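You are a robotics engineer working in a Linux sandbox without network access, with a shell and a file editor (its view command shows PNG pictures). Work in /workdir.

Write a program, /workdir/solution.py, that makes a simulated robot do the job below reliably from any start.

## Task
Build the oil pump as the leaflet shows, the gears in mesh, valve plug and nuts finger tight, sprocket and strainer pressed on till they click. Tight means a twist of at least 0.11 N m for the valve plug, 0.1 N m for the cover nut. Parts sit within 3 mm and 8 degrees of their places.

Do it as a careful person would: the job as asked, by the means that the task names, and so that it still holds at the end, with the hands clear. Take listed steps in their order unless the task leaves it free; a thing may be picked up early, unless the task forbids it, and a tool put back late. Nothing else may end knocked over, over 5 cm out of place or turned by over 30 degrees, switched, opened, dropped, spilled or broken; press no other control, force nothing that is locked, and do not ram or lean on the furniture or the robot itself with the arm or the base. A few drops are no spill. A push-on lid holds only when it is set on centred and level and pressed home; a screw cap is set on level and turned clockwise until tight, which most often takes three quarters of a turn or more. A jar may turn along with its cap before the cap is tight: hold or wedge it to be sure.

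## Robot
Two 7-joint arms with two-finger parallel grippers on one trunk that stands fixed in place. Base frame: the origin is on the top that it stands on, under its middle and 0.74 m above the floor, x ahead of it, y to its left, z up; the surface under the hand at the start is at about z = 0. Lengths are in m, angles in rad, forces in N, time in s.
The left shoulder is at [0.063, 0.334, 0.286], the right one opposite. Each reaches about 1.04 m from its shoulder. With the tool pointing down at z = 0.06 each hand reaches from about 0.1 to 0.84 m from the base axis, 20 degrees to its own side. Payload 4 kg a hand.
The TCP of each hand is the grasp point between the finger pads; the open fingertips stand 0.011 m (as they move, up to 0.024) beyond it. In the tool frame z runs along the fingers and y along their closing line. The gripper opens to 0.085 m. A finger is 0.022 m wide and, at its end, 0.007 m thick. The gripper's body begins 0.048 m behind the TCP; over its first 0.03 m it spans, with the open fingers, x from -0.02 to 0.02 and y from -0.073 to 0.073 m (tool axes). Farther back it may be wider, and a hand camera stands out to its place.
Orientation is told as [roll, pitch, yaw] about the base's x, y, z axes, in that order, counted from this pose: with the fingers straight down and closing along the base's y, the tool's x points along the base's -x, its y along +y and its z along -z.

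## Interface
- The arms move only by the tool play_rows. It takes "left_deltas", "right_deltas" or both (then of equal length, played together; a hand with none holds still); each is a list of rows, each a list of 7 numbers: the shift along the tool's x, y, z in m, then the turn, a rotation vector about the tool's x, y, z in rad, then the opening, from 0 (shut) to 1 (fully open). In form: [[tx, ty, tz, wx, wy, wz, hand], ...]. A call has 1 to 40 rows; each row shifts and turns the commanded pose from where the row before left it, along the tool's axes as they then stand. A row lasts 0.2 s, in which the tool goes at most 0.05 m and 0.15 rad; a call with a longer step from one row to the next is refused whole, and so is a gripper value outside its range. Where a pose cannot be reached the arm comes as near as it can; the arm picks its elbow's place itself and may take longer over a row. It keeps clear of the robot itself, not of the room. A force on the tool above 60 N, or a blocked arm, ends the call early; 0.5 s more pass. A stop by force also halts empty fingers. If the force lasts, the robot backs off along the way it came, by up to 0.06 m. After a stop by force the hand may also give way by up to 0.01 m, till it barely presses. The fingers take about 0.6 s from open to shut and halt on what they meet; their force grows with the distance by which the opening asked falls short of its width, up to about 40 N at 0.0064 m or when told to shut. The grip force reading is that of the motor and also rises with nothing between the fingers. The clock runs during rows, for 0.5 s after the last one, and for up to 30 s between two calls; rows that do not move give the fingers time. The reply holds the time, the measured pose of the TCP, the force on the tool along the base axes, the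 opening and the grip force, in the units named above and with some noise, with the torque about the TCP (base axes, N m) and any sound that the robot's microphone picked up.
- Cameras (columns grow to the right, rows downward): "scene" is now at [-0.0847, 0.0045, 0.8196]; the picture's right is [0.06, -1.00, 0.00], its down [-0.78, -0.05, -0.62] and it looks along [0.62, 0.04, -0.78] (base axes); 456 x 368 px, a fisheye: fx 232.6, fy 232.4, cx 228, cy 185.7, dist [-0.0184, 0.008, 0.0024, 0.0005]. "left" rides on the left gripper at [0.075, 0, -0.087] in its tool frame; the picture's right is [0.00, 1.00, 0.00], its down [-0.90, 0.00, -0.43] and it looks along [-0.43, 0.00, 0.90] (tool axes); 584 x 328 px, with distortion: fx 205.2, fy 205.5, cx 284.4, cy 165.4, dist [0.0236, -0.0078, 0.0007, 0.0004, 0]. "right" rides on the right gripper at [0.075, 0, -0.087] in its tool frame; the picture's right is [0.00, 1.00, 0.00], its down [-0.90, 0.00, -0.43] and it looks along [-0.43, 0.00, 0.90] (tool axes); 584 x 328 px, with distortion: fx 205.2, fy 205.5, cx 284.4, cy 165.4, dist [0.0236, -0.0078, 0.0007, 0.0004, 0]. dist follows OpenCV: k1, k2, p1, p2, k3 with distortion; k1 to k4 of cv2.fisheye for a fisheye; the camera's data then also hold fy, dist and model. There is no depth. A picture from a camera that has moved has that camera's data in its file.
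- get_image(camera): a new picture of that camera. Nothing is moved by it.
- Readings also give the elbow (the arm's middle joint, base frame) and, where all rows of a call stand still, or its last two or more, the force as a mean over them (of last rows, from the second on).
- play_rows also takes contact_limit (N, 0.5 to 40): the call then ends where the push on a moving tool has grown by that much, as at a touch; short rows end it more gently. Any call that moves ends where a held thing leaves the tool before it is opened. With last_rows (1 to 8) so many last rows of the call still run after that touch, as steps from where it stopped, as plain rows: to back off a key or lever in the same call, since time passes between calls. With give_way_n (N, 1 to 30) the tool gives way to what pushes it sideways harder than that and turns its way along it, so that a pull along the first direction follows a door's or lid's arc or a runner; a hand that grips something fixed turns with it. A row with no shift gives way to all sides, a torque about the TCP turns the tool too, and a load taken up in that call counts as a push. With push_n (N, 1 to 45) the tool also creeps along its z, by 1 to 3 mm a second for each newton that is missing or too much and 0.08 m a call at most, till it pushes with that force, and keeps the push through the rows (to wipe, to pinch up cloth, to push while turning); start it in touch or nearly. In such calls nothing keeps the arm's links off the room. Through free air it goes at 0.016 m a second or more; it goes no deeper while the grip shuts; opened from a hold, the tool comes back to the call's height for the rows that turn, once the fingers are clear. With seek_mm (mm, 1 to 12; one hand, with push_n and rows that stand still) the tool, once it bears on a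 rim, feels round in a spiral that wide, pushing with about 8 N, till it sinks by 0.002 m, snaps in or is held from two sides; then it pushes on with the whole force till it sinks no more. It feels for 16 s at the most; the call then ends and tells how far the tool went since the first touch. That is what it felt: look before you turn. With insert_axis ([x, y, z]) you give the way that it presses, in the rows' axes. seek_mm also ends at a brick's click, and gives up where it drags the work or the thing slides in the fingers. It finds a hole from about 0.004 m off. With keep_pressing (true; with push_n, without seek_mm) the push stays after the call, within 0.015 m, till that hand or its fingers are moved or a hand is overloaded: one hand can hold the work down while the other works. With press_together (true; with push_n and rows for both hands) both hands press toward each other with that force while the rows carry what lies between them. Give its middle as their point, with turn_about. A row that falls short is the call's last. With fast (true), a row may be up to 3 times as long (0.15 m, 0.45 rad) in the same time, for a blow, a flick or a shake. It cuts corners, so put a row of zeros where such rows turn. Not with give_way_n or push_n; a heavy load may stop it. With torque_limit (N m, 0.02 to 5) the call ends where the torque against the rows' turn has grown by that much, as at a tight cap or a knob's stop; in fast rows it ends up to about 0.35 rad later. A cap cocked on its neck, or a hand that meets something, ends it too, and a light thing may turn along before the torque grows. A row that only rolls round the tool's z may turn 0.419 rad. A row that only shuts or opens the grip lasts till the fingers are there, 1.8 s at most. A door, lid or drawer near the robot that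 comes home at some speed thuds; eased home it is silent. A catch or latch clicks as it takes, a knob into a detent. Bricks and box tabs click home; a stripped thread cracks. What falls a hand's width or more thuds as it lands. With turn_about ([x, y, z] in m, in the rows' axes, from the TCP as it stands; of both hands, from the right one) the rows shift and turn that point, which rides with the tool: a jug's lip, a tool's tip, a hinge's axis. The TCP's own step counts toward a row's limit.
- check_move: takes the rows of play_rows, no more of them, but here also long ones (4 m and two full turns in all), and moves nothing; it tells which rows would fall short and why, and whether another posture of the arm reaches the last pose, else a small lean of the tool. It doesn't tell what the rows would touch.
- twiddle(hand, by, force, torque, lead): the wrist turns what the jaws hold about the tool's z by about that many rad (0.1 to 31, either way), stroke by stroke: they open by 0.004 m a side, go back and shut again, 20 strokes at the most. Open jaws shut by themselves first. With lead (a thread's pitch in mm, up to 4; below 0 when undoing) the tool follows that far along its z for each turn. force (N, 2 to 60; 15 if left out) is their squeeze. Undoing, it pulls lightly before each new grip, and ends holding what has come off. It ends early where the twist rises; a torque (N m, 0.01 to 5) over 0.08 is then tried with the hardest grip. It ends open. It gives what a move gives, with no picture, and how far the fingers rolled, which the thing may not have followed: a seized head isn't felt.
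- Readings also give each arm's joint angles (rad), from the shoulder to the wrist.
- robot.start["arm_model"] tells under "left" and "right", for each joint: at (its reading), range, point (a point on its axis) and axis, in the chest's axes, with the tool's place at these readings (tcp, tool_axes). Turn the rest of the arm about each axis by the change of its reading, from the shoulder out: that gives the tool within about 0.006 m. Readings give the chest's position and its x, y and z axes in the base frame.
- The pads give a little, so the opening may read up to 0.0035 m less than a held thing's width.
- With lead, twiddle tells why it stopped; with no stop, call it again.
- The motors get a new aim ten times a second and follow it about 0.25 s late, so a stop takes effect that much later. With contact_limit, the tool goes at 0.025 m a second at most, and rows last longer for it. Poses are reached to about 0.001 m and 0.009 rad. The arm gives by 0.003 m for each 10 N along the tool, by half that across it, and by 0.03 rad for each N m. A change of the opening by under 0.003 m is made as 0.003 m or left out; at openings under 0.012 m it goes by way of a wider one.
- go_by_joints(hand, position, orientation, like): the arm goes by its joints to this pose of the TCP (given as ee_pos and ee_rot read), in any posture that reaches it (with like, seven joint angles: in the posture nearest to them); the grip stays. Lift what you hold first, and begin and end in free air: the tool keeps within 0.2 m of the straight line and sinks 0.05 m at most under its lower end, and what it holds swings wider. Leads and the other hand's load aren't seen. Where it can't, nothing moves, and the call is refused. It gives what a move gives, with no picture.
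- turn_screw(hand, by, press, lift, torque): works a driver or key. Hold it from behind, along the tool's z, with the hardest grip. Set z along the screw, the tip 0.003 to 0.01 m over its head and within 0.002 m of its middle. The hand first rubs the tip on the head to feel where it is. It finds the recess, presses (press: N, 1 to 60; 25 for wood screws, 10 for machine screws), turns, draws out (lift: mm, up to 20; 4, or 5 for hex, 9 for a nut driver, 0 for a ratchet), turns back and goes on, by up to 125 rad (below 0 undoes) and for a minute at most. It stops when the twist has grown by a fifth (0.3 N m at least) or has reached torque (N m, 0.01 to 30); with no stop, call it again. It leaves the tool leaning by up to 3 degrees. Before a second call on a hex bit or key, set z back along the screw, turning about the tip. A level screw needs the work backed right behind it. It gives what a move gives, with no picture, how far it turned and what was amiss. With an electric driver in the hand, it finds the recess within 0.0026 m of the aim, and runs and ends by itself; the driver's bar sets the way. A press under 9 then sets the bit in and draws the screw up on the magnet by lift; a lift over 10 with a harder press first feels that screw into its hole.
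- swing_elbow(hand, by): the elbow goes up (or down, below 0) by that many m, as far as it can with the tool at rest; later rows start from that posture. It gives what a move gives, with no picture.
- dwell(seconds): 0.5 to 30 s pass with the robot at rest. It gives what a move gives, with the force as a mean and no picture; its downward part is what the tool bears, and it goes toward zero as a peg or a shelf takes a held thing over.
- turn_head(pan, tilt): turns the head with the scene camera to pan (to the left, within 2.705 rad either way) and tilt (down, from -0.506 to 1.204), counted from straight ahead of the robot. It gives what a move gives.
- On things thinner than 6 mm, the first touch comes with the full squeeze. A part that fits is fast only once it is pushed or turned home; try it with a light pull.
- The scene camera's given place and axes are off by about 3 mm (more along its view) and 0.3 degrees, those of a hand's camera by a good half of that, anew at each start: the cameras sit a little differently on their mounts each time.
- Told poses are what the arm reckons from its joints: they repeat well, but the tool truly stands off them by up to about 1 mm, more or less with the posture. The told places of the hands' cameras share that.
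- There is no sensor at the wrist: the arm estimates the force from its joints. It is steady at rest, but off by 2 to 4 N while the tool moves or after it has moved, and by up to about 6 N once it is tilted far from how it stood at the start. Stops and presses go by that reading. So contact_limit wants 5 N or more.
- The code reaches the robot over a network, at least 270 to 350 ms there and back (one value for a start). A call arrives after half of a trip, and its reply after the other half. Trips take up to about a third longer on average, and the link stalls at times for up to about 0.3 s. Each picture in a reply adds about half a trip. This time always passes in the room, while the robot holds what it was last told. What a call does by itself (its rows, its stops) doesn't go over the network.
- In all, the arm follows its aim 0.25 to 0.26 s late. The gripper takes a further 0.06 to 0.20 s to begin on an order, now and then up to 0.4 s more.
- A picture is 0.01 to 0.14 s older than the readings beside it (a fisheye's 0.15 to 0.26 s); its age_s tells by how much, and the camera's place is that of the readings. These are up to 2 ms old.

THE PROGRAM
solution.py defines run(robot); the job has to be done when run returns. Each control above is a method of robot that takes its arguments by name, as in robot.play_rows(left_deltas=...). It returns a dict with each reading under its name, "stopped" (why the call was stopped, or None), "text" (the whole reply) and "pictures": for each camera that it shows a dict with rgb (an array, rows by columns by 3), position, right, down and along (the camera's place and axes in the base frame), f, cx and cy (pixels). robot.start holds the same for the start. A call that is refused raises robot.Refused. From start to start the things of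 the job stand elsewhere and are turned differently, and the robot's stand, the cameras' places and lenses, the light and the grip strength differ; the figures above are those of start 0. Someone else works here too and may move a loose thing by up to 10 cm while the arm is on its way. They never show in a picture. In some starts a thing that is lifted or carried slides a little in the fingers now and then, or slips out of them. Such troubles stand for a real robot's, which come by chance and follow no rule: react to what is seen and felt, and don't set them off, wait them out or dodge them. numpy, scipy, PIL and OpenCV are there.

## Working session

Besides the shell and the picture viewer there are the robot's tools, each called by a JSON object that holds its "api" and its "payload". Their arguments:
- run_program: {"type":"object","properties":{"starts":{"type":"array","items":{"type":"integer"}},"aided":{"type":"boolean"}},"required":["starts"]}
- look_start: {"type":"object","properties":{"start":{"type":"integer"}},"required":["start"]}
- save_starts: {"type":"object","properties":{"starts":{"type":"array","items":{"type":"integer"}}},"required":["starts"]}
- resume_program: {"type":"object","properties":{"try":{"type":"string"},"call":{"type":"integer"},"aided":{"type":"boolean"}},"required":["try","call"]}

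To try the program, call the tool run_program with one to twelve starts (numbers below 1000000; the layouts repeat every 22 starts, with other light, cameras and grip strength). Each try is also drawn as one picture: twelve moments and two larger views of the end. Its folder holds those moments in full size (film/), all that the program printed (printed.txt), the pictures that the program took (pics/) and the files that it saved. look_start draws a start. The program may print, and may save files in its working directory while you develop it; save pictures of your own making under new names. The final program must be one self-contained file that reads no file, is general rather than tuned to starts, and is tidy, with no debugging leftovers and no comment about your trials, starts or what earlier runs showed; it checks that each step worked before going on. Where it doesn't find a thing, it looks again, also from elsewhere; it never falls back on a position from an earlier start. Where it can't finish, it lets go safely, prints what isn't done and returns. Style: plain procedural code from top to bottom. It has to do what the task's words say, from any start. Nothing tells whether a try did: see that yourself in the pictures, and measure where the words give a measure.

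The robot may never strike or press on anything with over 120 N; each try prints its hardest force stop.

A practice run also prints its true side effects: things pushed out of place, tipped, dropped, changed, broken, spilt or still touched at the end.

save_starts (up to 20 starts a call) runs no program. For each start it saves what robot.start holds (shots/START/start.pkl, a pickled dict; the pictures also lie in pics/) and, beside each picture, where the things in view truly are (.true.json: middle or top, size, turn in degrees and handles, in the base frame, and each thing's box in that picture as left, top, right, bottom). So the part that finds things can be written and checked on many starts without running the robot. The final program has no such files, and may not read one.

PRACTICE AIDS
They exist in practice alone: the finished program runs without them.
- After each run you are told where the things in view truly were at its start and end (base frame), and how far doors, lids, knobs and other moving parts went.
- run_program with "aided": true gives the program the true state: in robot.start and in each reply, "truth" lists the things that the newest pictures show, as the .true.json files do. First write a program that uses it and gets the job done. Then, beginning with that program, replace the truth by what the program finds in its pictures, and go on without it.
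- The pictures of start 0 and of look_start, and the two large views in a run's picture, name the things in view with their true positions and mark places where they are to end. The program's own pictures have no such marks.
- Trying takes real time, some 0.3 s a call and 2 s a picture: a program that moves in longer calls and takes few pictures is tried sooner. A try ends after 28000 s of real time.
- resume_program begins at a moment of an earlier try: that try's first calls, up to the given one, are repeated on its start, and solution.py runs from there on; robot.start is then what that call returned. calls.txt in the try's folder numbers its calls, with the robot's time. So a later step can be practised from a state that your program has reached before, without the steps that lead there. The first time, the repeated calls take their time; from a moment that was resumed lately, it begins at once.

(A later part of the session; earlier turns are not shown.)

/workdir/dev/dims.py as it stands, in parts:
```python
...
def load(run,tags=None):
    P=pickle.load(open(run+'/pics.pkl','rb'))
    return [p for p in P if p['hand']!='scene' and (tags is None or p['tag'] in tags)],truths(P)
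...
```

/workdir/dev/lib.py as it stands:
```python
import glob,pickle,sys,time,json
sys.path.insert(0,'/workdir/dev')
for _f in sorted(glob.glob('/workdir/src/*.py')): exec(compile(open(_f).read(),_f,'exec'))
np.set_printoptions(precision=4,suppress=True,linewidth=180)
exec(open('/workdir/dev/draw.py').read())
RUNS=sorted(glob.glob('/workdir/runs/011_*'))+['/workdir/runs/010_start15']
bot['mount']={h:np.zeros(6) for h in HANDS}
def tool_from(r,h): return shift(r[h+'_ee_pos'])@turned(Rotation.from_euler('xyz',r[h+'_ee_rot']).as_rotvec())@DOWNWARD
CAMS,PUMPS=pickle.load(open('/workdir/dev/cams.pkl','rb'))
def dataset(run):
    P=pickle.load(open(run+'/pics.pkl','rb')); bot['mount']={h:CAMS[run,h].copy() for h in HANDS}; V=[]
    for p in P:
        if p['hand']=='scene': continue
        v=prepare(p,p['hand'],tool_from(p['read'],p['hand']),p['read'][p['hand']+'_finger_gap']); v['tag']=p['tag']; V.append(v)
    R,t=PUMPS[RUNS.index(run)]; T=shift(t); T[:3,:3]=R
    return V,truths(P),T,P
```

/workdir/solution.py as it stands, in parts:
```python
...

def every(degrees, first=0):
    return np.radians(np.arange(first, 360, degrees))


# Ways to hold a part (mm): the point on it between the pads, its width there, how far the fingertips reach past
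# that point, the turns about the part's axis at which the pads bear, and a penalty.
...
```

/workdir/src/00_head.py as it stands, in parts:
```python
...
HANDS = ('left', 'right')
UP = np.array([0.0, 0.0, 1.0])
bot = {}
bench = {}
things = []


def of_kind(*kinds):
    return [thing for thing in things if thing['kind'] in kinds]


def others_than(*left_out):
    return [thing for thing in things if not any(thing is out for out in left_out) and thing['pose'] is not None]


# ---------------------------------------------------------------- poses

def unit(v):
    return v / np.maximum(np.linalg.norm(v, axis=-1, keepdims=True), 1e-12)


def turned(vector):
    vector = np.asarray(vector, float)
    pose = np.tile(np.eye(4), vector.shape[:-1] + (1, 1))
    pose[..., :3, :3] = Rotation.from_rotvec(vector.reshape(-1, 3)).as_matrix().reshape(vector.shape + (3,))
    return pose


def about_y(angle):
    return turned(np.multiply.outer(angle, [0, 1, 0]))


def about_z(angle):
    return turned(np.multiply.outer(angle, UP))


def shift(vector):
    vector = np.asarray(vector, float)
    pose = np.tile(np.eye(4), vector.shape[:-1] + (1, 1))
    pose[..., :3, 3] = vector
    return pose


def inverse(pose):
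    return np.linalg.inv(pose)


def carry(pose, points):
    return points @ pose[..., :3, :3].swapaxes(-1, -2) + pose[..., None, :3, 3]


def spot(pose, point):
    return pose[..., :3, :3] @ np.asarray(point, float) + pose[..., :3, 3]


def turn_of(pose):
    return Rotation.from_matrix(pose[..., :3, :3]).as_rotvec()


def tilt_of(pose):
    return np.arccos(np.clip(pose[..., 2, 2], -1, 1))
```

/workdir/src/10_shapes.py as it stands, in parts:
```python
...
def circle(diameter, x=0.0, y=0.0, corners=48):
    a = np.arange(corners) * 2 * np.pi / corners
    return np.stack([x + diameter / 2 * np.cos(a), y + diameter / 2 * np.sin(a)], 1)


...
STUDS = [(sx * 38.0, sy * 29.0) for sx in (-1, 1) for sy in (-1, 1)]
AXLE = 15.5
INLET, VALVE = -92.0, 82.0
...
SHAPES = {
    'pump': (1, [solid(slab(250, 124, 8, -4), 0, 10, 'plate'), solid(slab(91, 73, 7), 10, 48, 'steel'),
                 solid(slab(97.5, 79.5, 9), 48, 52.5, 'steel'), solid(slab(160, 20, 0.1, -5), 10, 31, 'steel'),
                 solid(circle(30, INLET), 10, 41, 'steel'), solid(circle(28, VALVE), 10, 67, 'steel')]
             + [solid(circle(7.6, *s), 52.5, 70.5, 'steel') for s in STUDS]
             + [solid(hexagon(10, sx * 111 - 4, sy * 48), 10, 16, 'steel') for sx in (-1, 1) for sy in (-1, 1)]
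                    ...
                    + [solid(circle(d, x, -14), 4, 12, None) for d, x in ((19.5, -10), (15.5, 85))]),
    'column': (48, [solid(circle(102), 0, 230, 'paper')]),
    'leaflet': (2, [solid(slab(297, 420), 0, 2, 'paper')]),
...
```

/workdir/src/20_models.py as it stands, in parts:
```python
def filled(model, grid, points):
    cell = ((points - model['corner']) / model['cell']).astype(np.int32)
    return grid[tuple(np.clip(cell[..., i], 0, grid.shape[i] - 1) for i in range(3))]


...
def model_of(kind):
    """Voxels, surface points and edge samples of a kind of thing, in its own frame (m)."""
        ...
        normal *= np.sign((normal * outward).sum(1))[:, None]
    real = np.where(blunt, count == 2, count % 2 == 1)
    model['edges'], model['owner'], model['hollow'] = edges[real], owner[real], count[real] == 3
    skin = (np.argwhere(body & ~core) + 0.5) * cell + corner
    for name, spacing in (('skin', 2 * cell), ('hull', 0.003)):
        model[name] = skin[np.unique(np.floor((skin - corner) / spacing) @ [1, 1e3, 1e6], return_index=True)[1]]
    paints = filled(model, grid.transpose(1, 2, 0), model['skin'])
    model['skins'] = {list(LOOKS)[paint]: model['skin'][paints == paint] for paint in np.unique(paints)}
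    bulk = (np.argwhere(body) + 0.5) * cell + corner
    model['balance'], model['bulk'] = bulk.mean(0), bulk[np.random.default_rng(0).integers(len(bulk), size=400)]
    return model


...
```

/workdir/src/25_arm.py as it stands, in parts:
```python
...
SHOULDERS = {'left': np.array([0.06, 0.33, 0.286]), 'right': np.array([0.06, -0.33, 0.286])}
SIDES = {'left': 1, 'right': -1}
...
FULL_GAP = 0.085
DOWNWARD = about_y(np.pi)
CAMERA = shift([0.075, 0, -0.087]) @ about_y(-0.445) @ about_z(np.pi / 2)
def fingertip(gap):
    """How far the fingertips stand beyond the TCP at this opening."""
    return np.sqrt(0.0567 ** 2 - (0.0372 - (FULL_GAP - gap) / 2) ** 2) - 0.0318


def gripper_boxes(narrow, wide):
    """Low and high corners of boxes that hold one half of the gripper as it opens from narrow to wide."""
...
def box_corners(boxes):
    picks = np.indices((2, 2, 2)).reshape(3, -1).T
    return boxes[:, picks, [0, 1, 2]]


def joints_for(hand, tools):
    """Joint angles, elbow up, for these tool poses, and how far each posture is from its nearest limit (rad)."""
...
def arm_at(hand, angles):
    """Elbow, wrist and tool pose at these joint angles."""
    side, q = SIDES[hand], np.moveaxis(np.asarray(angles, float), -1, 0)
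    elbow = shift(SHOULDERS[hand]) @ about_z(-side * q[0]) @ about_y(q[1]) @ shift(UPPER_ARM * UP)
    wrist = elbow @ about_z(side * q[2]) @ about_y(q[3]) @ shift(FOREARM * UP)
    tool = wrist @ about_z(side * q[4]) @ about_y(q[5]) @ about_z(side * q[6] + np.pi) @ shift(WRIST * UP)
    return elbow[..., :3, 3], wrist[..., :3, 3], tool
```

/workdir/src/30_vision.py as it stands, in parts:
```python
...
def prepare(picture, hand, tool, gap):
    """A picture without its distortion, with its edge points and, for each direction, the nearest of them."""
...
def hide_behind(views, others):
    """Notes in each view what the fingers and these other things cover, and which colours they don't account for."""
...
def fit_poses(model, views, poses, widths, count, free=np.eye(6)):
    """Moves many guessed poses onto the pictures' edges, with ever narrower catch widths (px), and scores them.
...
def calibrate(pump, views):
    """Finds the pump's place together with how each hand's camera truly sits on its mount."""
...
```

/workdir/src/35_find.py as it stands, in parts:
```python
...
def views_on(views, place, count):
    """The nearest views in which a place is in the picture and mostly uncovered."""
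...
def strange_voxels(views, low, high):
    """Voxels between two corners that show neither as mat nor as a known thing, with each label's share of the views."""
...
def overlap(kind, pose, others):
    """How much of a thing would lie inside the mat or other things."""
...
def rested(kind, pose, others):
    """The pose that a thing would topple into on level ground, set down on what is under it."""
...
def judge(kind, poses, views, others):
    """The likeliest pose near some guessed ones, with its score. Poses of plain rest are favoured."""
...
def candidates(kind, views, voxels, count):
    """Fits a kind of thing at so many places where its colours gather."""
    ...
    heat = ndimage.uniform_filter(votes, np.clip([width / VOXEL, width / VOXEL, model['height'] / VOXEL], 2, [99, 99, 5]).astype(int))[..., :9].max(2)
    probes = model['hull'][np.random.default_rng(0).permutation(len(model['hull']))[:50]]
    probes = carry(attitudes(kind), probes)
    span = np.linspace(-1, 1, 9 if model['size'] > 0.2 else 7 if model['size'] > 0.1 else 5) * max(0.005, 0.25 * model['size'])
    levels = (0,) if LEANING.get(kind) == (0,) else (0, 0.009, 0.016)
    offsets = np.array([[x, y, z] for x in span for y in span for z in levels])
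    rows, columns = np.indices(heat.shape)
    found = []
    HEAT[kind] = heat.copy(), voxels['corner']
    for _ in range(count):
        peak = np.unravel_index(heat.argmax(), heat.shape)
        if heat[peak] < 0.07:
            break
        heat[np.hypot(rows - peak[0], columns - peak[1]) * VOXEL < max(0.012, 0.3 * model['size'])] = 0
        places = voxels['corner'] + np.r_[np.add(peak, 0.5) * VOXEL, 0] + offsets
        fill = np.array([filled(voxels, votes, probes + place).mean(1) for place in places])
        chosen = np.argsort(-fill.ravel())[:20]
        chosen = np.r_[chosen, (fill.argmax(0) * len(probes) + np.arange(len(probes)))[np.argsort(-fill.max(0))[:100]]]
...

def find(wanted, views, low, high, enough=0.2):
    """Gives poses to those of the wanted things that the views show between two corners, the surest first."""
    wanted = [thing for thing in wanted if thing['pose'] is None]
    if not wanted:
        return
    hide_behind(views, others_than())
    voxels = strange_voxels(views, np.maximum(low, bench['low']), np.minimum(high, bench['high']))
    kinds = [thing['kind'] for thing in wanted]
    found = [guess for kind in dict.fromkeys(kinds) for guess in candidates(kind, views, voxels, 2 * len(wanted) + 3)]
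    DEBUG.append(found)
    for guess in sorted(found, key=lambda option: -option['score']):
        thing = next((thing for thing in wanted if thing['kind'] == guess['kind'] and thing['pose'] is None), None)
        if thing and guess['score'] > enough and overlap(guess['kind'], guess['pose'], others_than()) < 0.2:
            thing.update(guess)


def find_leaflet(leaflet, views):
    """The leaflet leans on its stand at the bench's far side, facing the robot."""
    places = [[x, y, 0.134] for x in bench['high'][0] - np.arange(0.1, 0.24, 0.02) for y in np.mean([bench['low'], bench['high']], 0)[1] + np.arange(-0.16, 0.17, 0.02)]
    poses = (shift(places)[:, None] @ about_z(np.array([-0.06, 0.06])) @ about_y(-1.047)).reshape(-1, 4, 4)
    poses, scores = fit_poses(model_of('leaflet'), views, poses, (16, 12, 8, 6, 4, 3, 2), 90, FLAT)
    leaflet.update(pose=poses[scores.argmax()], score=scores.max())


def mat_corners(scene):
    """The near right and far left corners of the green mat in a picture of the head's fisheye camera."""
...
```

```bash
cd /workdir && cut -c1-420 runs/016_start5/log.txt | grep -v '^\[' | grep -E 'twiddle|push|insert' | head -24; grep -E 'twiddle' runs/015_start5/log.txt | cut -c1-520 | head -4; cat runs/016_start5/printed.txt | head -20
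```

```text
  insert    t416 r [316.2, -200.6, 97.7] F [-0.9, -0.7, 0.6] Tz 0.09 gap 0.0129 stopped in row 1 (right hand): the force on the tool changed by as much as  
  push      t418 r [316.3, -200.6, 97.7] F [-1.9, -0.6, 5.5] Tz 0.15 gap 0.0129  
  twiddle   t481 r [315.8, -201.2, 94.4] F [-1.7, 0.4, 0.2] Tz 0.14 gap 0.0201  fingers rolled: 16.93 strokes: 6
  twiddle   t551 r [316.5, -201.1, 90.4] F [-0.2, 0.8, -0.9] Tz 0.25 gap 0.0201  fingers rolled: 15.708 strokes: 6
  twiddle   t574 r [316.4, -200.2, 90.4] F [0.6, 0.2, 0.5] Tz 0.05 gap 0.0201 the twist at the wrist rose to the torque asked for fingers rolled: 1.239 strokes: 3 stopped: 
  insert    t622 l [257.4, -124.0, 97.3] F [0.7, -3.0, 0.6] Tz 0.04 gap 0.0132 stopped in row 1 (left hand): the force on the tool changed by as much as w 
  push      t624 l [257.4, -124.0, 97.3] F [0.0, -1.2, 6.2] Tz 0.05 gap 0.0132  
  twiddle   t687 l [258.6, -123.8, 93.6] F [0.1, -0.3, 0.1] Tz -0.11 gap 0.0201  fingers rolled: 17.802 strokes: 6
  twiddle   t757 l [258.2, -124.1, 90.3] F [-0.6, -0.9, -0.9] Tz -0.01 gap 0.0201  fingers rolled: 15.533 strokes: 6
  twiddle   t780 l [258.1, -123.8, 90.4] F [0.1, -1.2, 1.4] Tz 0.07 gap 0.0201 the twist at the wrist rose to the torque asked for fingers rolled: 0.733 strokes: 2 stopped: 
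  insert    t824 r [287.0, -147.3, 112.3] F [1.0, -0.3, 1.4] Tz 0.17 gap 0.0238 stopped in row 1 (right hand): the force on the tool changed by as much as  
  push10    t826 r [287.2, -147.0, 112.1] F [1.2, -1.5, 8.6] Tz 0.21 gap 0.0238  
  push20    t829 r [287.4, -146.9, 111.1] F [-2.9, -0.2, 20.5] Tz 0.27 gap 0.0238  
  push30    t831 r [287.7, -146.8, 109.7] F [-3.4, -1.3, 29.5] Tz 0.27 gap 0.0238  
  push42    t834 r [287.4, -146.8, 105.5] F [-7.4, -3.0, 42.2] Tz 0.19 gap 0.0238  heard: snap
  insert    t885 r [281.7, -59.3, 98.9] F [-0.5, -0.4, 5.3] Tz 0.09 gap 0.0472  
  push10    t888 r [281.7, -59.3, 98.7] F [-1.5, -0.8, 8.6] Tz 0.11 gap 0.0472  
  push20    t890 r [281.7, -59.1, 98.3] F [-2.5, -1.8, 18.7] Tz 0.1 gap 0.0472  
  push30    t893 r [282.1, -59.8, 97.2] F [-4.1, -5.8, 28.9] Tz 0.23 gap 0.0472  heard: snap
  push42    t895 r [282.1, -59.7, 97.0] F [-5.8, -7.2, 43.4] Tz 0.24 gap 0.0472  
  twiddle   t343 l [286.4, -245.0, 96.6] F [0.8, -0.3, 0.3] Tz 0.19 gap 0.0287  fingers rolled: 15.882 strokes: 6
  twiddle   t395 l [286.5, -244.1, 95.3] F [-0.3, 0.9, 0.4] Tz -0.01 gap 0.0287 the twist at the wrist rose to the torque asked for fingers rolled: 8.762 strokes: 5 stopped: the twist at the wrist rose to the torque asked for
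```

```bash
cd /workdir && python3 - <<'EOF'
import cv2,glob
fs=sorted(glob.glob('dev/leaf_*.png')); print([(f,cv2.imread(f).shape) for f in fs])
EOF
```

```text
[('dev/leaf_005.png', (984, 1752, 3)), ('dev/leaf_007.png', (984, 1752, 3)), ('dev/leaf_010.png', (984, 1752, 3)), ('dev/leaf_012.png', (984, 1752, 3)), ('dev/leaf_014.png', (984, 1752, 3)), ('dev/leaf_017.png', (984, 1752, 3)), ('dev/leaf_021.png', (984, 1752, 3)), ('dev/leaf_023.png', (984, 1752, 3)), ('dev/leaf_025.png', (984, 1752, 3)), ('dev/leaf_028.png', (984, 1752, 3)), ('dev/leaf_030.png', (984, 1752, 3))]
```

```bash
cd /workdir && python3 - <<'EOF'
import cv2,glob,numpy as np
fs=sorted(glob.glob('dev/leaf_*.png'))
ims=[cv2.resize(cv2.imread(f),(584,328),interpolation=cv2.INTER_AREA) for f in fs[2:11]]
cv2.imwrite('dev/v.png',np.vstack([np.hstack(ims[i:i+3]) for i in (0,3,6)]))
EOF
```

```text
(no output)
```

View /workdir/dev/v.png

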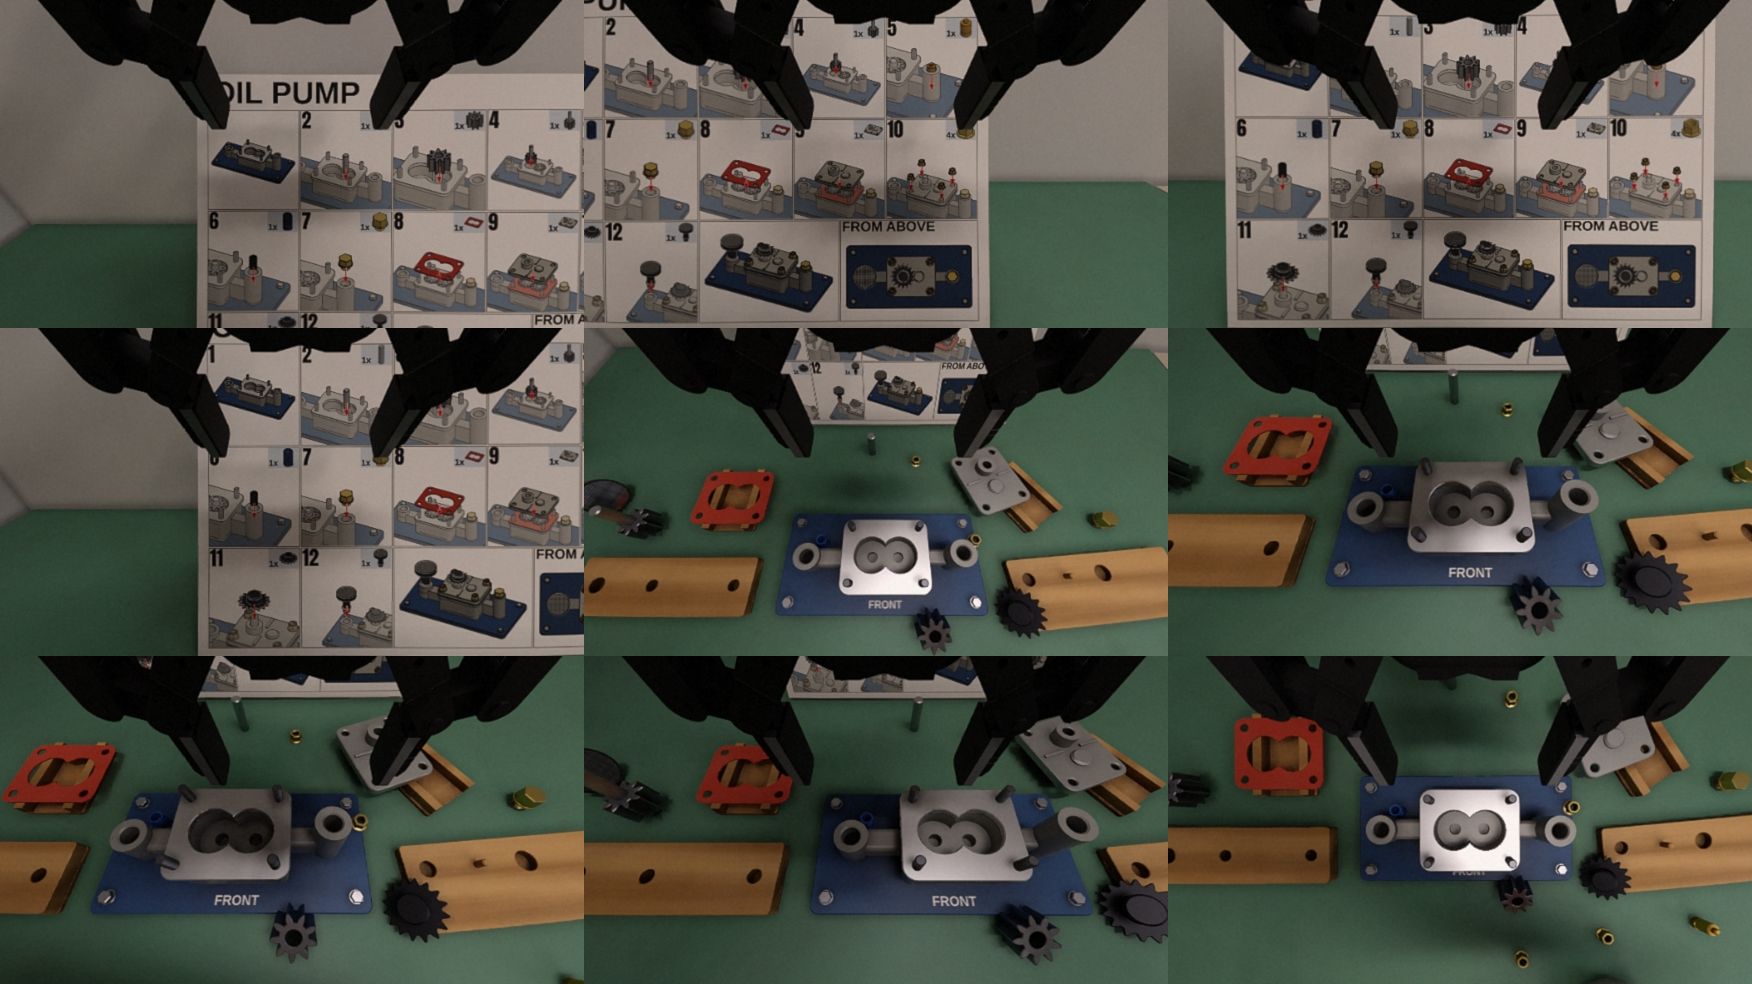

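```bash
cd /workdir && python3 - <<'EOF'
p='/workdir/src/35_find.py'; s=open(p).read()
s=s.replace("    HEAT[kind] = heat.copy(), voxels['corner']\n","").replace("    DEBUG.append(found)\n","")
old=s[s.index('def find(wanted'):s.index('def find_leaflet')]
new='''def find(kinds, views, low, high, guesses=()):
    """Gives poses to missing things of these kinds that the views show between two corners, the surest first."""
    for group in LARGE_TO_SMALL:
        wanted = [thing for thing in of_kind(*group) if thing['pose'] is None and thing['kind'] in kinds]
        if not wanted:
            continue
        hide_behind(views, others_than())
        voxels = strange_voxels(views, np.maximum(low, bench['low']), np.minimum(high, bench['high']))
        count = int((2 * len(wanted) + 3) * np.clip(np.prod(np.subtract(high, low)) / 0.1, 0.6, 1))
        found = [guess for kind in dict.fromkeys(thing['kind'] for thing in wanted) for guess in candidates(kind, views, voxels, count)]
        for guess in sorted(found + list(guesses), key=lambda option: -option['score']):
            thing = next((thing for thing in wanted if thing['kind'] == guess['kind'] and thing['pose'] is None), None)
            if thing and guess['score'] > 0.21 and overlap(guess['kind'], guess['pose'], others_than()) < 0.2:
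                thing.update(guess)


'''
s=s.replace(old,new).replace("FLAT = ","""LARGE_TO_SMALL = (('pump',), ('gasket', 'cover', 'gear block', 'valve block'), ('rest', 'strainer', 'sprocket', 'drive gear', 'idler gear'),
                  ('spindle', 'spring', 'plug', 'piston', 'nut'))
FLAT = """,1)
open(p,'w').write(s)
p='/workdir/src/10_shapes.py'; s=open(p).read()
s=s.replace("circle(102), 0, 230","circle(102), 0, 330"); open(p,'w').write(s)
p='/workdir/src/20_models.py'; s=open(p).read()
s=s.replace("bulk = (np.argwhere(body) + 0.5) * cell + corner","bulk = (2 * np.argwhere(body[::2, ::2, ::2]) + 0.5) * cell + corner"); open(p,'w').write(s)
p='/workdir/src/00_head.py'; s=open(p).read()
s=s.replace('''things = []

''','''things = []


class Setback(Exception):
    """A step went wrong, and can be tried again."""


class Stuck(Exception):
    """The job can't be taken further."""

''',1).replace('''# ---------------------------------------------------------------- poses
''','''def middle_of(thing):
    return spot(thing['pose'], model_of(thing['kind'])['middle'])


# ---------------------------------------------------------------- poses
''').replace('''def shift(vector):''','''def every(degrees, first=0):
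    return np.radians(np.arange(first, 360, degrees))


def shift(vector):''')
open(p,'w').write(s)
EOF
cat > src/40_motion.py <<'EOF'


# ---------------------------------------------------------------- room to move

def points_of(others, near, radius, over=0.0):
    """Surface points of these things, within radius of a place and over a height."""
    points = np.concatenate([carry(other['pose'], model_of(other['kind'])['hull']) for other in others])
    return np.r_[points[(np.linalg.norm(points[:, :2] - near[:2], axis=1) < radius) & (points[:, 2] > over)], [[0, 0, -1]]]


def room_to_points(tools, boxes, points):
    """For each tool pose, the gap between the gripper's boxes and the nearest of the points."""
    room = np.empty(len(tools))
    points = np.float32(points.T)
    for k, back in enumerate(np.float32(inverse(tools))):
        x, y, z = back[:3, :3] @ points + back[:3, 3:]
        close = (z < 0.045) & (np.abs(y) < 0.11) & (np.abs(x) < np.where(z < -0.06, 0.12, 0.04))
        local = np.stack([x[close], np.abs(y[close]), z[close]])
        room[k] = np.maximum(boxes[:, 0, :, None] - local, local - boxes[:, 1, :, None]).max(1).min(initial=0.02)
    return room


def room_to_bench(tools, boxes):
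    """For each tool pose, the gripper's height over the mat and its gap to the walls behind and left of the mat."""
    corners = box_corners(boxes).reshape(-1, 3)
    corners = carry(tools, np.r_[corners, corners * [1, -1, 1]])
    return corners[..., 2].min(-1), (bench['high'] - 0.02 - corners[..., :2]).min((-1, -2))


def room_at(tools, narrow, wide, points):
    """For each tool pose, the room around the gripper as it opens from narrow to wide."""
    boxes = gripper_boxes(narrow, wide)
    height, wall = room_to_bench(tools, boxes)
    room = np.minimum(4 * (height - 0.0007), wall)
    room[room > 0] = np.minimum(room[room > 0], room_to_points(tools[room > 0], boxes, points))
    return room


def link_room(hand, angles):
    """The gap between an arm's links and the walls or the head's post."""
    elbow, wrist, tool = arm_at(hand, angles)
    wall = np.minimum(bench['high'] - 0.07 - elbow[..., :2], bench['high'] - 0.065 - wrist[..., :2]).min(-1)
    links = np.concatenate([np.linspace(a, b, 6) for a, b in ((SHOULDERS[hand], elbow), (elbow, wrist), (wrist, spot(tool, [0, 0, -0.1])))])
    return np.minimum(wall, np.linalg.norm(links[..., :2], axis=-1).min(0) - 0.115)


def arm_spare(hand, tools):
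    """Joint angles for these tool poses, and how far the arm is from its limits and from the room (below 0: no go)."""
    angles, spare = joints_for(hand, tools)
    return angles, np.minimum(spare, 5 * link_room(hand, angles))


def price(hand, tools, room):
    """What it costs an arm to work at these tool poses with so much room; endless where it can't."""
    angles, spare = arm_spare(hand, tools)
    spare = np.minimum(spare, arm_spare(hand, shift(np.maximum(0.15 - tools[:, 2, 3], 0)[:, None] * UP) @ tools)[1])
    swing = 0 if bot['parked'][hand] else np.abs(angles - reading(hand, 'joint angles')).max(-1)
    cost = 0.0015 / np.maximum(room, 1e-4) + 0.03 / np.maximum(spare, 1e-3) + 0.1 * swing + 0.05 * angles[..., 6] ** 2
    for failed in bot['failures'][hand]:
        cost += 1.0 * ((np.linalg.norm(tools[:, :3, 3] - failed[:3, 3], axis=1) < 0.05) & (np.abs(tools - failed).max((1, 2)) < 0.3))
    return np.where((spare > 0.01) & (room > 0.0005), cost, np.inf)


# ---------------------------------------------------------------- moves

def ask(control, **arguments):
    """Calls one of the robot's controls, and notices when a held part has left the fingers."""
    try:
        bot['reply'] = getattr(bot['robot'], control)(**arguments)
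    except bot['robot'].Refused as refusal:
        raise Setback(f'{control} was refused: {refusal}') from refusal
    for hand, thing in bot['held'].items():
        if thing and reading(hand, 'finger_gap') < bot['opening'][hand] * FULL_GAP + 0.001:
            bot['held'][hand] = None
            thing.update(pose=None, last=tool_of(hand)[:3, 3] * [1, 1, 0])
            raise Setback(f"the {thing['kind']} slipped out of the fingers")
    return bot['reply']


def reading(hand, name):
    return np.array(bot['reply'][f'{hand}_{name}'], float)


def tool_of(hand):
    return shift(reading(hand, 'ee_pos')) @ turned(Rotation.from_euler('xyz', reading(hand, 'ee_rot')).as_rotvec()) @ DOWNWARD


def picture(hand):
    taken = bot['robot'].get_image(camera=hand)['pictures'][hand]
    return prepare(taken, hand, tool_of(hand), float(reading(hand, 'finger_gap')))


def play(hand, rows, **options):
    """Plays rows of six numbers with the hand's present opening; tells whether they were stopped."""
    rows = np.c_[rows, np.full(len(rows), bot['opening'][hand])].tolist()
    return any(ask('play_rows', **{hand + '_deltas': rows[k:k + 40]}, **options)['stopped'] for k in range(0, len(rows), 40))


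def straight_path(start, goal, pace):
    step = inverse(start) @ goal
    share = np.linspace(0, 1, 2 + int(max(np.linalg.norm(step[:3, 3]), np.linalg.norm(turn_of(step)) / 4) / pace))[:, None]
    return start @ shift(share * step[:3, 3]) @ turned(share * turn_of(step))


def glide(hand, goal, pace=0.025, **options):
    """Moves the tool to goal in a straight line; tells whether it was stopped."""
    path = straight_path(tool_of(hand), goal, pace)
    steps = inverse(path[:-1]) @ path[1:]
    return play(hand, np.c_[steps[:, :3, 3], turn_of(steps)], **options)


def rise(hand, height, **options):
    return glide(hand, shift(height * UP) @ tool_of(hand), **options)


def settle(hand, goal, **options):
    """Glides to goal through free air, and takes out what the joints' friction leaves over."""
    for _ in range(3):
        if glide(hand, goal, **options):
            return
        miss = inverse(tool_of(hand)) @ goal
        if np.linalg.norm(miss[:3, 3]) < 0.0004 and np.linalg.norm(turn_of(miss)) < 0.006:
            return


def set_gap(hand, gap):
    opening = float(np.clip(gap / FULL_GAP, 0, 1))
    if opening != bot['opening'][hand]:
        bot['opening'][hand] = opening
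        play(hand, np.zeros((2, 6)))
    return float(reading(hand, 'finger_gap'))


def by_joints(hand, goal):
    try:
        ask('go_by_joints', hand=hand, position=goal[:3, 3].tolist(), like=joints_for(hand, goal)[0].tolist(),
            orientation=Rotation.from_matrix((goal @ DOWNWARD)[:3, :3]).as_euler('xyz').tolist())
    except Setback:
        bot['failures'][hand].append(goal)
        raise
    if np.linalg.norm(tool_of(hand)[:3, 3] - goal[:3, 3]) > 0.015:
        bot['failures'][hand].append(goal)
        raise Setback(f'the {hand} arm was stopped on its way')


def lowest(hand, tool):
    """Height of the lowest point of the gripper and of what it holds."""
    gap = float(reading(hand, 'finger_gap'))
    height = room_to_bench(tool, gripper_boxes(gap, gap))[0]
    held = bot['held'][hand]
    return height if held is None else min(height, carry(tool @ held['in_hand'], model_of(held['kind'])['hull'])[:, 2].min())


def path_room(hand, tools):
    """The least room that the gripper and what it holds have along these tool poses, over the low things."""
    boxes = gripper_boxes(0, FULL_GAP)
    points = points_of(others_than(bot['held'][hand]), tools[:, :3, 3].mean(0), np.ptp(tools[:, :2, 3], axis=0).sum() / 2 + 0.4, 0.06)
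    room = min(room_to_points(tools, boxes, points).min(), room_to_bench(tools, boxes)[1].min())
    return min(room, min(lowest(hand, tool) for tool in tools[::3]) - (0.08 if bot['held'][hand] else 0.065))


def route_room(hand, stops):
    """The least room that arm and gripper have when the joints go straight from one tool pose to the next."""
    angles = np.array([joints_for(hand, stop)[0] for stop in stops])
    angles[0] = reading(hand, 'joint angles')
    path = np.concatenate([np.linspace(a, b, 2 + int(np.abs(b - a).max() / 0.06)) for a, b in zip(angles, angles[1:])])
    return min(path_room(hand, arm_at(hand, path)[2]), link_room(hand, path).min() + 0.015, 10 * arm_spare(hand, np.array(stops[1:]))[1].min())


def home_of(hand):
    """A tool pose in free air in front of the arm."""
    return shift([0.3, SIDES[hand] * 0.12, 0.33]) @ about_z(np.pi - SIDES[hand] * 0.7) @ DOWNWARD


def follow_route(hand, goal):
    """Lifts the tool and takes it by the joints to goal or straight over it, on the shortest route that has room."""
    routes = []
    for level in (0.102, 0.125, 0.16, 0.28):
        ends = [shift(max(0, level - lowest(hand, end)) * UP) @ end for end in (tool_of(hand), goal)]
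        routes += [ends, [ends[0], home_of(hand), ends[1]]]
    route = next((stops for stops in sorted(routes, key=len) if route_room(hand, stops) > 0.012), None)
    route = route or max(routes, key=lambda stops: route_room(hand, stops))
    if route[0][2, 3] > tool_of(hand)[2, 3] + 0.003:
        glide(hand, route[0])
    for stop in route[1:]:
        by_joints(hand, stop)


def park(hand):
    """Puts an arm away, high over its own shoulder."""
    if not bot['parked'][hand]:
        goal = arm_at(hand, [0.35 if hand == 'left' else 0, 0.03, 0, 0.6, 0, 1.6, 0])[2]
        (follow_route if tool_of(hand)[2, 3] < 0.26 else by_joints)(hand, goal)
        bot['parked'][hand] = True


def travel(hand, goal):
    """Takes the tool to goal over the top of everything on the bench, while the other arm is put away."""
    park(HANDS[hand == 'left'])
    bot['parked'][hand] = False
    swing = np.abs(joints_for(hand, goal)[0] - reading(hand, 'joint angles')).max()
    distance = np.linalg.norm((goal - tool_of(hand))[:2, 3])
    if swing > 0.6 or (distance > 0.006 and path_room(hand, straight_path(tool_of(hand), goal, 0.015)) < 0.012):
        follow_route(hand, goal)
    if lowest(hand, goal) > 0.08:
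        if np.linalg.norm((goal - tool_of(hand))[:3, 3]) > 0.003:
            glide(hand, goal)
    elif glide(hand, goal, contact_limit=10) and np.linalg.norm((goal - tool_of(hand))[:3, 3]) > 0.004:
        bot['failures'][hand].append(goal)
        raise Setback('the hand met something on its way down')
EOF
cat > src/45_look.py <<'EOF'


# ---------------------------------------------------------------- looking around

def sweep(ahead):
    """Pictures from a row of places across the bench, so far ahead of the robot."""
    views = []
    for hand in sorted(HANDS, key=bot['parked'].get):
        for offset in np.linspace(0.45, -0.03, 6):
            goal = shift([ahead, (bench['low'][1] + bench['high'][1]) / 2 + SIDES[hand] * offset, 0.185]) @ about_z(SIDES[hand] * np.pi / 2) @ DOWNWARD
            if arm_spare(hand, goal)[1] > 0 and path_room(hand, goal[None]) > 0.01:
                set_gap(hand, FULL_GAP)
                travel(hand, goal)
                views.append(picture(hand))
    return views


def circle_pump(pump):
    """Pictures of the pump from each hand, turned three ways."""
    views = []
    for hand in sorted(HANDS, key=bot['parked'].get):
        way = pump['pose'][:3, 3] - SHOULDERS[hand]
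        for turn in (-1.4, 0, 1.4):
            goal = shift(pump['pose'][:3, 3] + 0.145 * UP) @ about_z(np.arctan2(way[1], way[0]) + np.pi + turn) @ DOWNWARD
            if arm_spare(hand, goal)[1] > 0 and path_room(hand, goal[None]) > 0.01:
                travel(hand, goal)
                views.append(picture(hand))
    return views


def survey():
    """Finds the bench and everything on it, and how the hands' cameras sit."""
    bench['low'], bench['high'] = mat_corners(bot['robot'].start['pictures']['scene'])
    for hand in HANDS[::-1]:
        park(hand)
    ask('turn_head', pan=float(np.arctan2((bench['low'][1] + bench['high'][1]) / 2, 0.45)), tilt=1.0)
    ask('dwell', seconds=0.5)
    bench['low'], bench['high'] = mat_corners(bot['robot'].get_image(camera='scene')['pictures']['scene'])
    views = sweep(max(0.3, bench['low'][0] + 0.34))
    find_leaflet(of_kind('leaflet')[0], views)
    pump = of_kind('pump')[0]
    for ahead in (None, 0.22, 0.38):
        views += sweep(ahead) if ahead else []
        find(['pump'], views, bench['low'], bench['high'], enough=0.15)
        if pump['pose'] is not None:
            break
    else:
        raise Stuck("the pump's housing isn't in sight")
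    views += circle_pump(pump)
    hide_behind(views, others_than(pump))
    calibrate(pump, views)
    find(SHAPES, views, bench['low'], bench['high'])


def look(place, hand=None, distance=0.095, count=3):
    """Pictures of a place from well-spread directions, by this hand if it can take them."""
    offsets = shift([[-0.01, 0.075, -distance], [-0.01, -0.075, -distance], [-0.085, 0, -distance]])
    tools = (shift(place) @ about_z(every(30))[:, None, None] @ about_y(np.array([0, 0.5, -0.5]))[:, None] @ DOWNWARD @ offsets).reshape(-1, 4, 4)
    tools[:, 2, 3] += np.maximum(0.088 - room_to_bench(tools, gripper_boxes(FULL_GAP, FULL_GAP))[0], 0)
    tools = np.r_[tools, shift(0.04 * UP) @ tools]
    room = room_at(tools, 0, FULL_GAP, points_of(others_than(), place, 0.45, 0.06)) - 0.01
    rays = (tools @ CAMERA)[:, :3, 3] - place
    extra = 8 * np.linalg.norm(rays, axis=1) + 4 * (1 + tools[:, 2, 2])
    for other in of_kind('pump', 'column'):
        model = model_of(other['kind'])
        extra += 2 * filled(model, model['core'], carry(inverse(other['pose']), place + np.linspace(0.06, 1, 60)[:, None, None] * rays)).any(0)
    hand = min(HANDS, key=lambda name: np.sort(price(name, tools, room) + extra)[5] + 0.4 * bot['parked'][name] - 0.8 * (name == hand))
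    views = []
    for _ in range(count):
        costs = price(hand, tools, room) + extra
        if not bot['parked'][hand]:
            costs += 0.25 * np.abs(joints_for(hand, tools)[0] - reading(hand, 'joint angles')).max(1)
        k = costs.argmin()
        if costs[k] == np.inf:
            break
        travel(hand, tools[k])
        set_gap(hand, FULL_GAP)
        views.append(picture(hand))
        extra += 5 * np.maximum(0.6 - np.linalg.norm(unit(rays) - unit(rays[k]), axis=1), 0)
    return views


def inspect(place, hand=None, distance=0.095, target=None):
    """Takes a close look at a place and brings the poses of the loose things around it up to date."""
    views = look(place, hand, distance)
    guesses = []
    for thing in others_than():
        if not thing['fixed'] and np.linalg.norm(middle_of(thing)[:2] - place[:2]) < 0.07 + model_of(thing['kind'])['size'] / 2:
            hide_behind(views, others_than(thing))
            near = views_on(views, middle_of(thing), 3)
            if len(near) > 1 or (near and thing is target):
                guesses.append((thing, judge(thing['kind'], thing['pose'][None], near, others_than(thing))))
    for thing, guess in guesses:
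        if thing is target or guess['score'] < 0.55 * min(thing['score'], 0.5):
            thing.update(pose=None, last=middle_of(thing) * [1, 1, 0])
        elif thing['kind'] in HOLDS and guess['score'] > thing['score']:
            thing.update(guess)
    reach = distance + 0.02
    find(SHAPES, views, place[:2] - reach, place[:2] + reach, [guess for thing, guess in guesses if thing['pose'] is None])
    return views


def loose(kind):
    return [thing for thing in of_kind(kind) if not thing['fixed'] and thing['pose'] is not None]


def hunt(kind):
    """Searches for a missing part: around where it last was, then all over the bench, then close to what could hide it."""
    for thing in of_kind(kind):
        if thing['pose'] is None and thing.get('last') is not None:
            inspect(np.r_[np.clip(thing.pop('last')[:2], bench['low'] + 0.1, bench['high'] - 0.1), 0.0], distance=0.17)
            if loose(kind):
                return
    for ahead in (max(0.3, bench['low'][0] + 0.34), 0.2, bench['low'][0] + 0.48):
        find(SHAPES, sweep(ahead), bench['low'], bench['high'])
        if loose(kind):
            return
    places = [spot(of_kind('pump')[0]['pose'], [x, y, 0.01]) for x in (-0.08, 0.08) for y in (-0.05, 0.05)]
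    places += [thing['pose'][:3, 3] + [x, y, 0] for thing in of_kind('column') for x, y in ((-0.02, 0.09), (-0.02, -0.09))]
    for place in places + [middle_of(thing) for thing in others_than() if not thing['fixed'] and model_of(thing['kind'])['size'] > 0.1]:
        if np.all((place[:2] > bench['low']) & (place[:2] < bench['high'])):
            inspect(place)
        if loose(kind):
            return
    raise Stuck(f"the {kind} can't be found")
EOF
cat > src/50_grasp.py <<'EOF'


# ---------------------------------------------------------------- planning grips

# Ways to hold a part (mm): the point on it between the pads, its width there, how far the fingertips reach past
# that point, the turns about the part's axis at which the pads bear, and a penalty.
HOLDS = {
    'spindle': [((0, 0, 39), 11.8, 5, every(15), 0), ((0, 0, 28), 11.8, 5, every(15), 0.5)],
    'idler gear': [((0, 0, 19), 35.8, 5, every(20, 10), 0), ((0, 0, 12), 35.8, 5, every(20, 10), 0.5)],
    'drive gear': [((0, 0, 60), 11.8, 10, every(15), 0), ((0, 0, 28), 35.8, 6, every(20, 10), 1)],
    'piston': [((0, 0, 15), 13.8, 4, every(15), 0)],
    'spring': [((0, 0, 18), 12.6, 6, every(15), 0)],
    'plug': [((0, 0, 16), 18.5, 4.5, every(60), 0), ((0, 0, 9.2), 22.5, 3, every(15), 1)],
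    'gasket': [((x, 0, 1), 80, 4, every(180), abs(x) / 40) for x in (0, -8, 8, -16, 16)] + [((0, 0, 1), 80, 0, every(180), 2)],
    'cover': [((x, 0, 5), 79.5, 3, every(180), abs(x) / 20) for x in (0, -12, 12)] + [((-AXLE, 0, 17.5), 26, 3.5, every(15), 0.8)],
    'nut': [((0, 0, 6.5), 13, 3.5, every(60), 0), ((0, 0, 1), 17, 3, every(15), 1)],
    'sprocket': [((0, 0, 14), 23.8, 5.5, every(15), 0), ((0, 0, 4.7), 49, 3, every(22.5), 1.5)],
    'strainer': [((0, 0, 52.5), 47.8, 7, every(10), 0), ((0, 0, 25), 17.4, 4, every(15), 1.5)],
}
LEADS = {'plug': 1.5, 'nut': 1.25}
SQUAT = ('idler gear', 'gasket', 'cover', 'nut', 'sprocket')
STRAINER_REST = 1.24


def grip_styles(kind, leans):
    """Tool poses in the part's frame, the cheapest first: for each hold, lean and place on the pads, one for each turn."""
    styles = []
    for point, width, past, spins, penalty in HOLDS[kind]:
        for lean in leans:
            for reach, across in dict.fromkeys([(past, 0)] + [(min(past, 3), side) for side in ((0, 6, -6) if kind != 'gasket' else (0,))]):
                grips = (shift(np.array(point) / 1000) @ about_z(spins) @ about_y(lean) @ DOWNWARD
                         @ shift([across / 1000, 0, reach / 1000 - fingertip(width / 1000)]))
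                styles.append(dict(grips=grips, width=width / 1000, cost=penalty + 0.1 * (past - reach) + 0.1 * abs(across) + 1.5 * abs(lean)))
    return sorted(styles, key=lambda style: style['cost'])


def pick_options(thing, style, points):
    """Tool poses for one style of grip on a thing where it lies, with the opening to come in with and the room left."""
    tools = thing['pose'] @ style['grips']
    gaps = np.minimum(style['width'] + np.array([0.014, 0.007]), FULL_GAP)
    rooms = np.full((2, len(tools)), -1.0)
    steep = tools[:, 2, 2] < -0.45
    own = gripper_boxes(style['width'] + 0.003, gaps[0])
    if steep.any() and room_to_points(style['grips'][:1], own, model_of(thing['kind'])['hull'])[0] > -0.001:
        rooms[:, steep] = [np.minimum(room_at(tools[steep], style['width'], gap, points), most) for gap, most in zip(gaps, (1, 0.003))]
    return tools, gaps[rooms.argmax(0)], rooms.max(0)


def release_room(tools, width, points):
    return room_at(shift(0.003 * UP) @ tools, width, min(width + 0.008, FULL_GAP), points)


def plan_direct(thing, goals):
    """The cheapest grip by which one arm can both take a thing and bring it to one of the goals, or None."""
    here = points_of(others_than(thing), middle_of(thing), 0.3)
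    there = points_of(others_than(thing), goals[0, :3, 3], 0.2, 0.025)
    styles = grip_styles(thing['kind'], (0, 0.2, -0.2, 0.4, -0.4, 0.6, -0.6, 0.8, -0.8))
    best = dict(cost=np.inf)
    for style in styles[:1] if thing['kind'] in LEADS else styles:
        if style['cost'] + 0.3 > best['cost']:
            break
        tools, gaps, rooms = pick_options(thing, style, here)
        if rooms.max() <= 0:
            continue
        alike = model_of(thing['kind'])['fold'] > 2
        ends = (goals @ style['grips'][0] if alike else goals[:, None] @ style['grips']).reshape(-1, 4, 4)
        end_rooms = release_room(ends, style['width'], there)
        for hand in HANDS:
            placing = price(hand, ends, end_rooms).reshape(len(goals), -1).min(0)
            costs = price(hand, tools, rooms) + placing + style['cost'] + 0.3 * bot['parked'][hand]
            k = costs.argmin()
            if costs[k] < best['cost']:
                best = dict(cost=costs[k], hand=hand, grip=style['grips'][k], gap=gaps[k], width=style['width'])
    return best if best['cost'] < np.inf else None


def free_spots(thing):
    """Places on the mat with room around them that both arms reach, the best first."""
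    x, y = np.meshgrid(np.arange(bench['low'][0] + 0.1, of_kind('leaflet')[0]['pose'][0, 3] - 0.1, 0.01),
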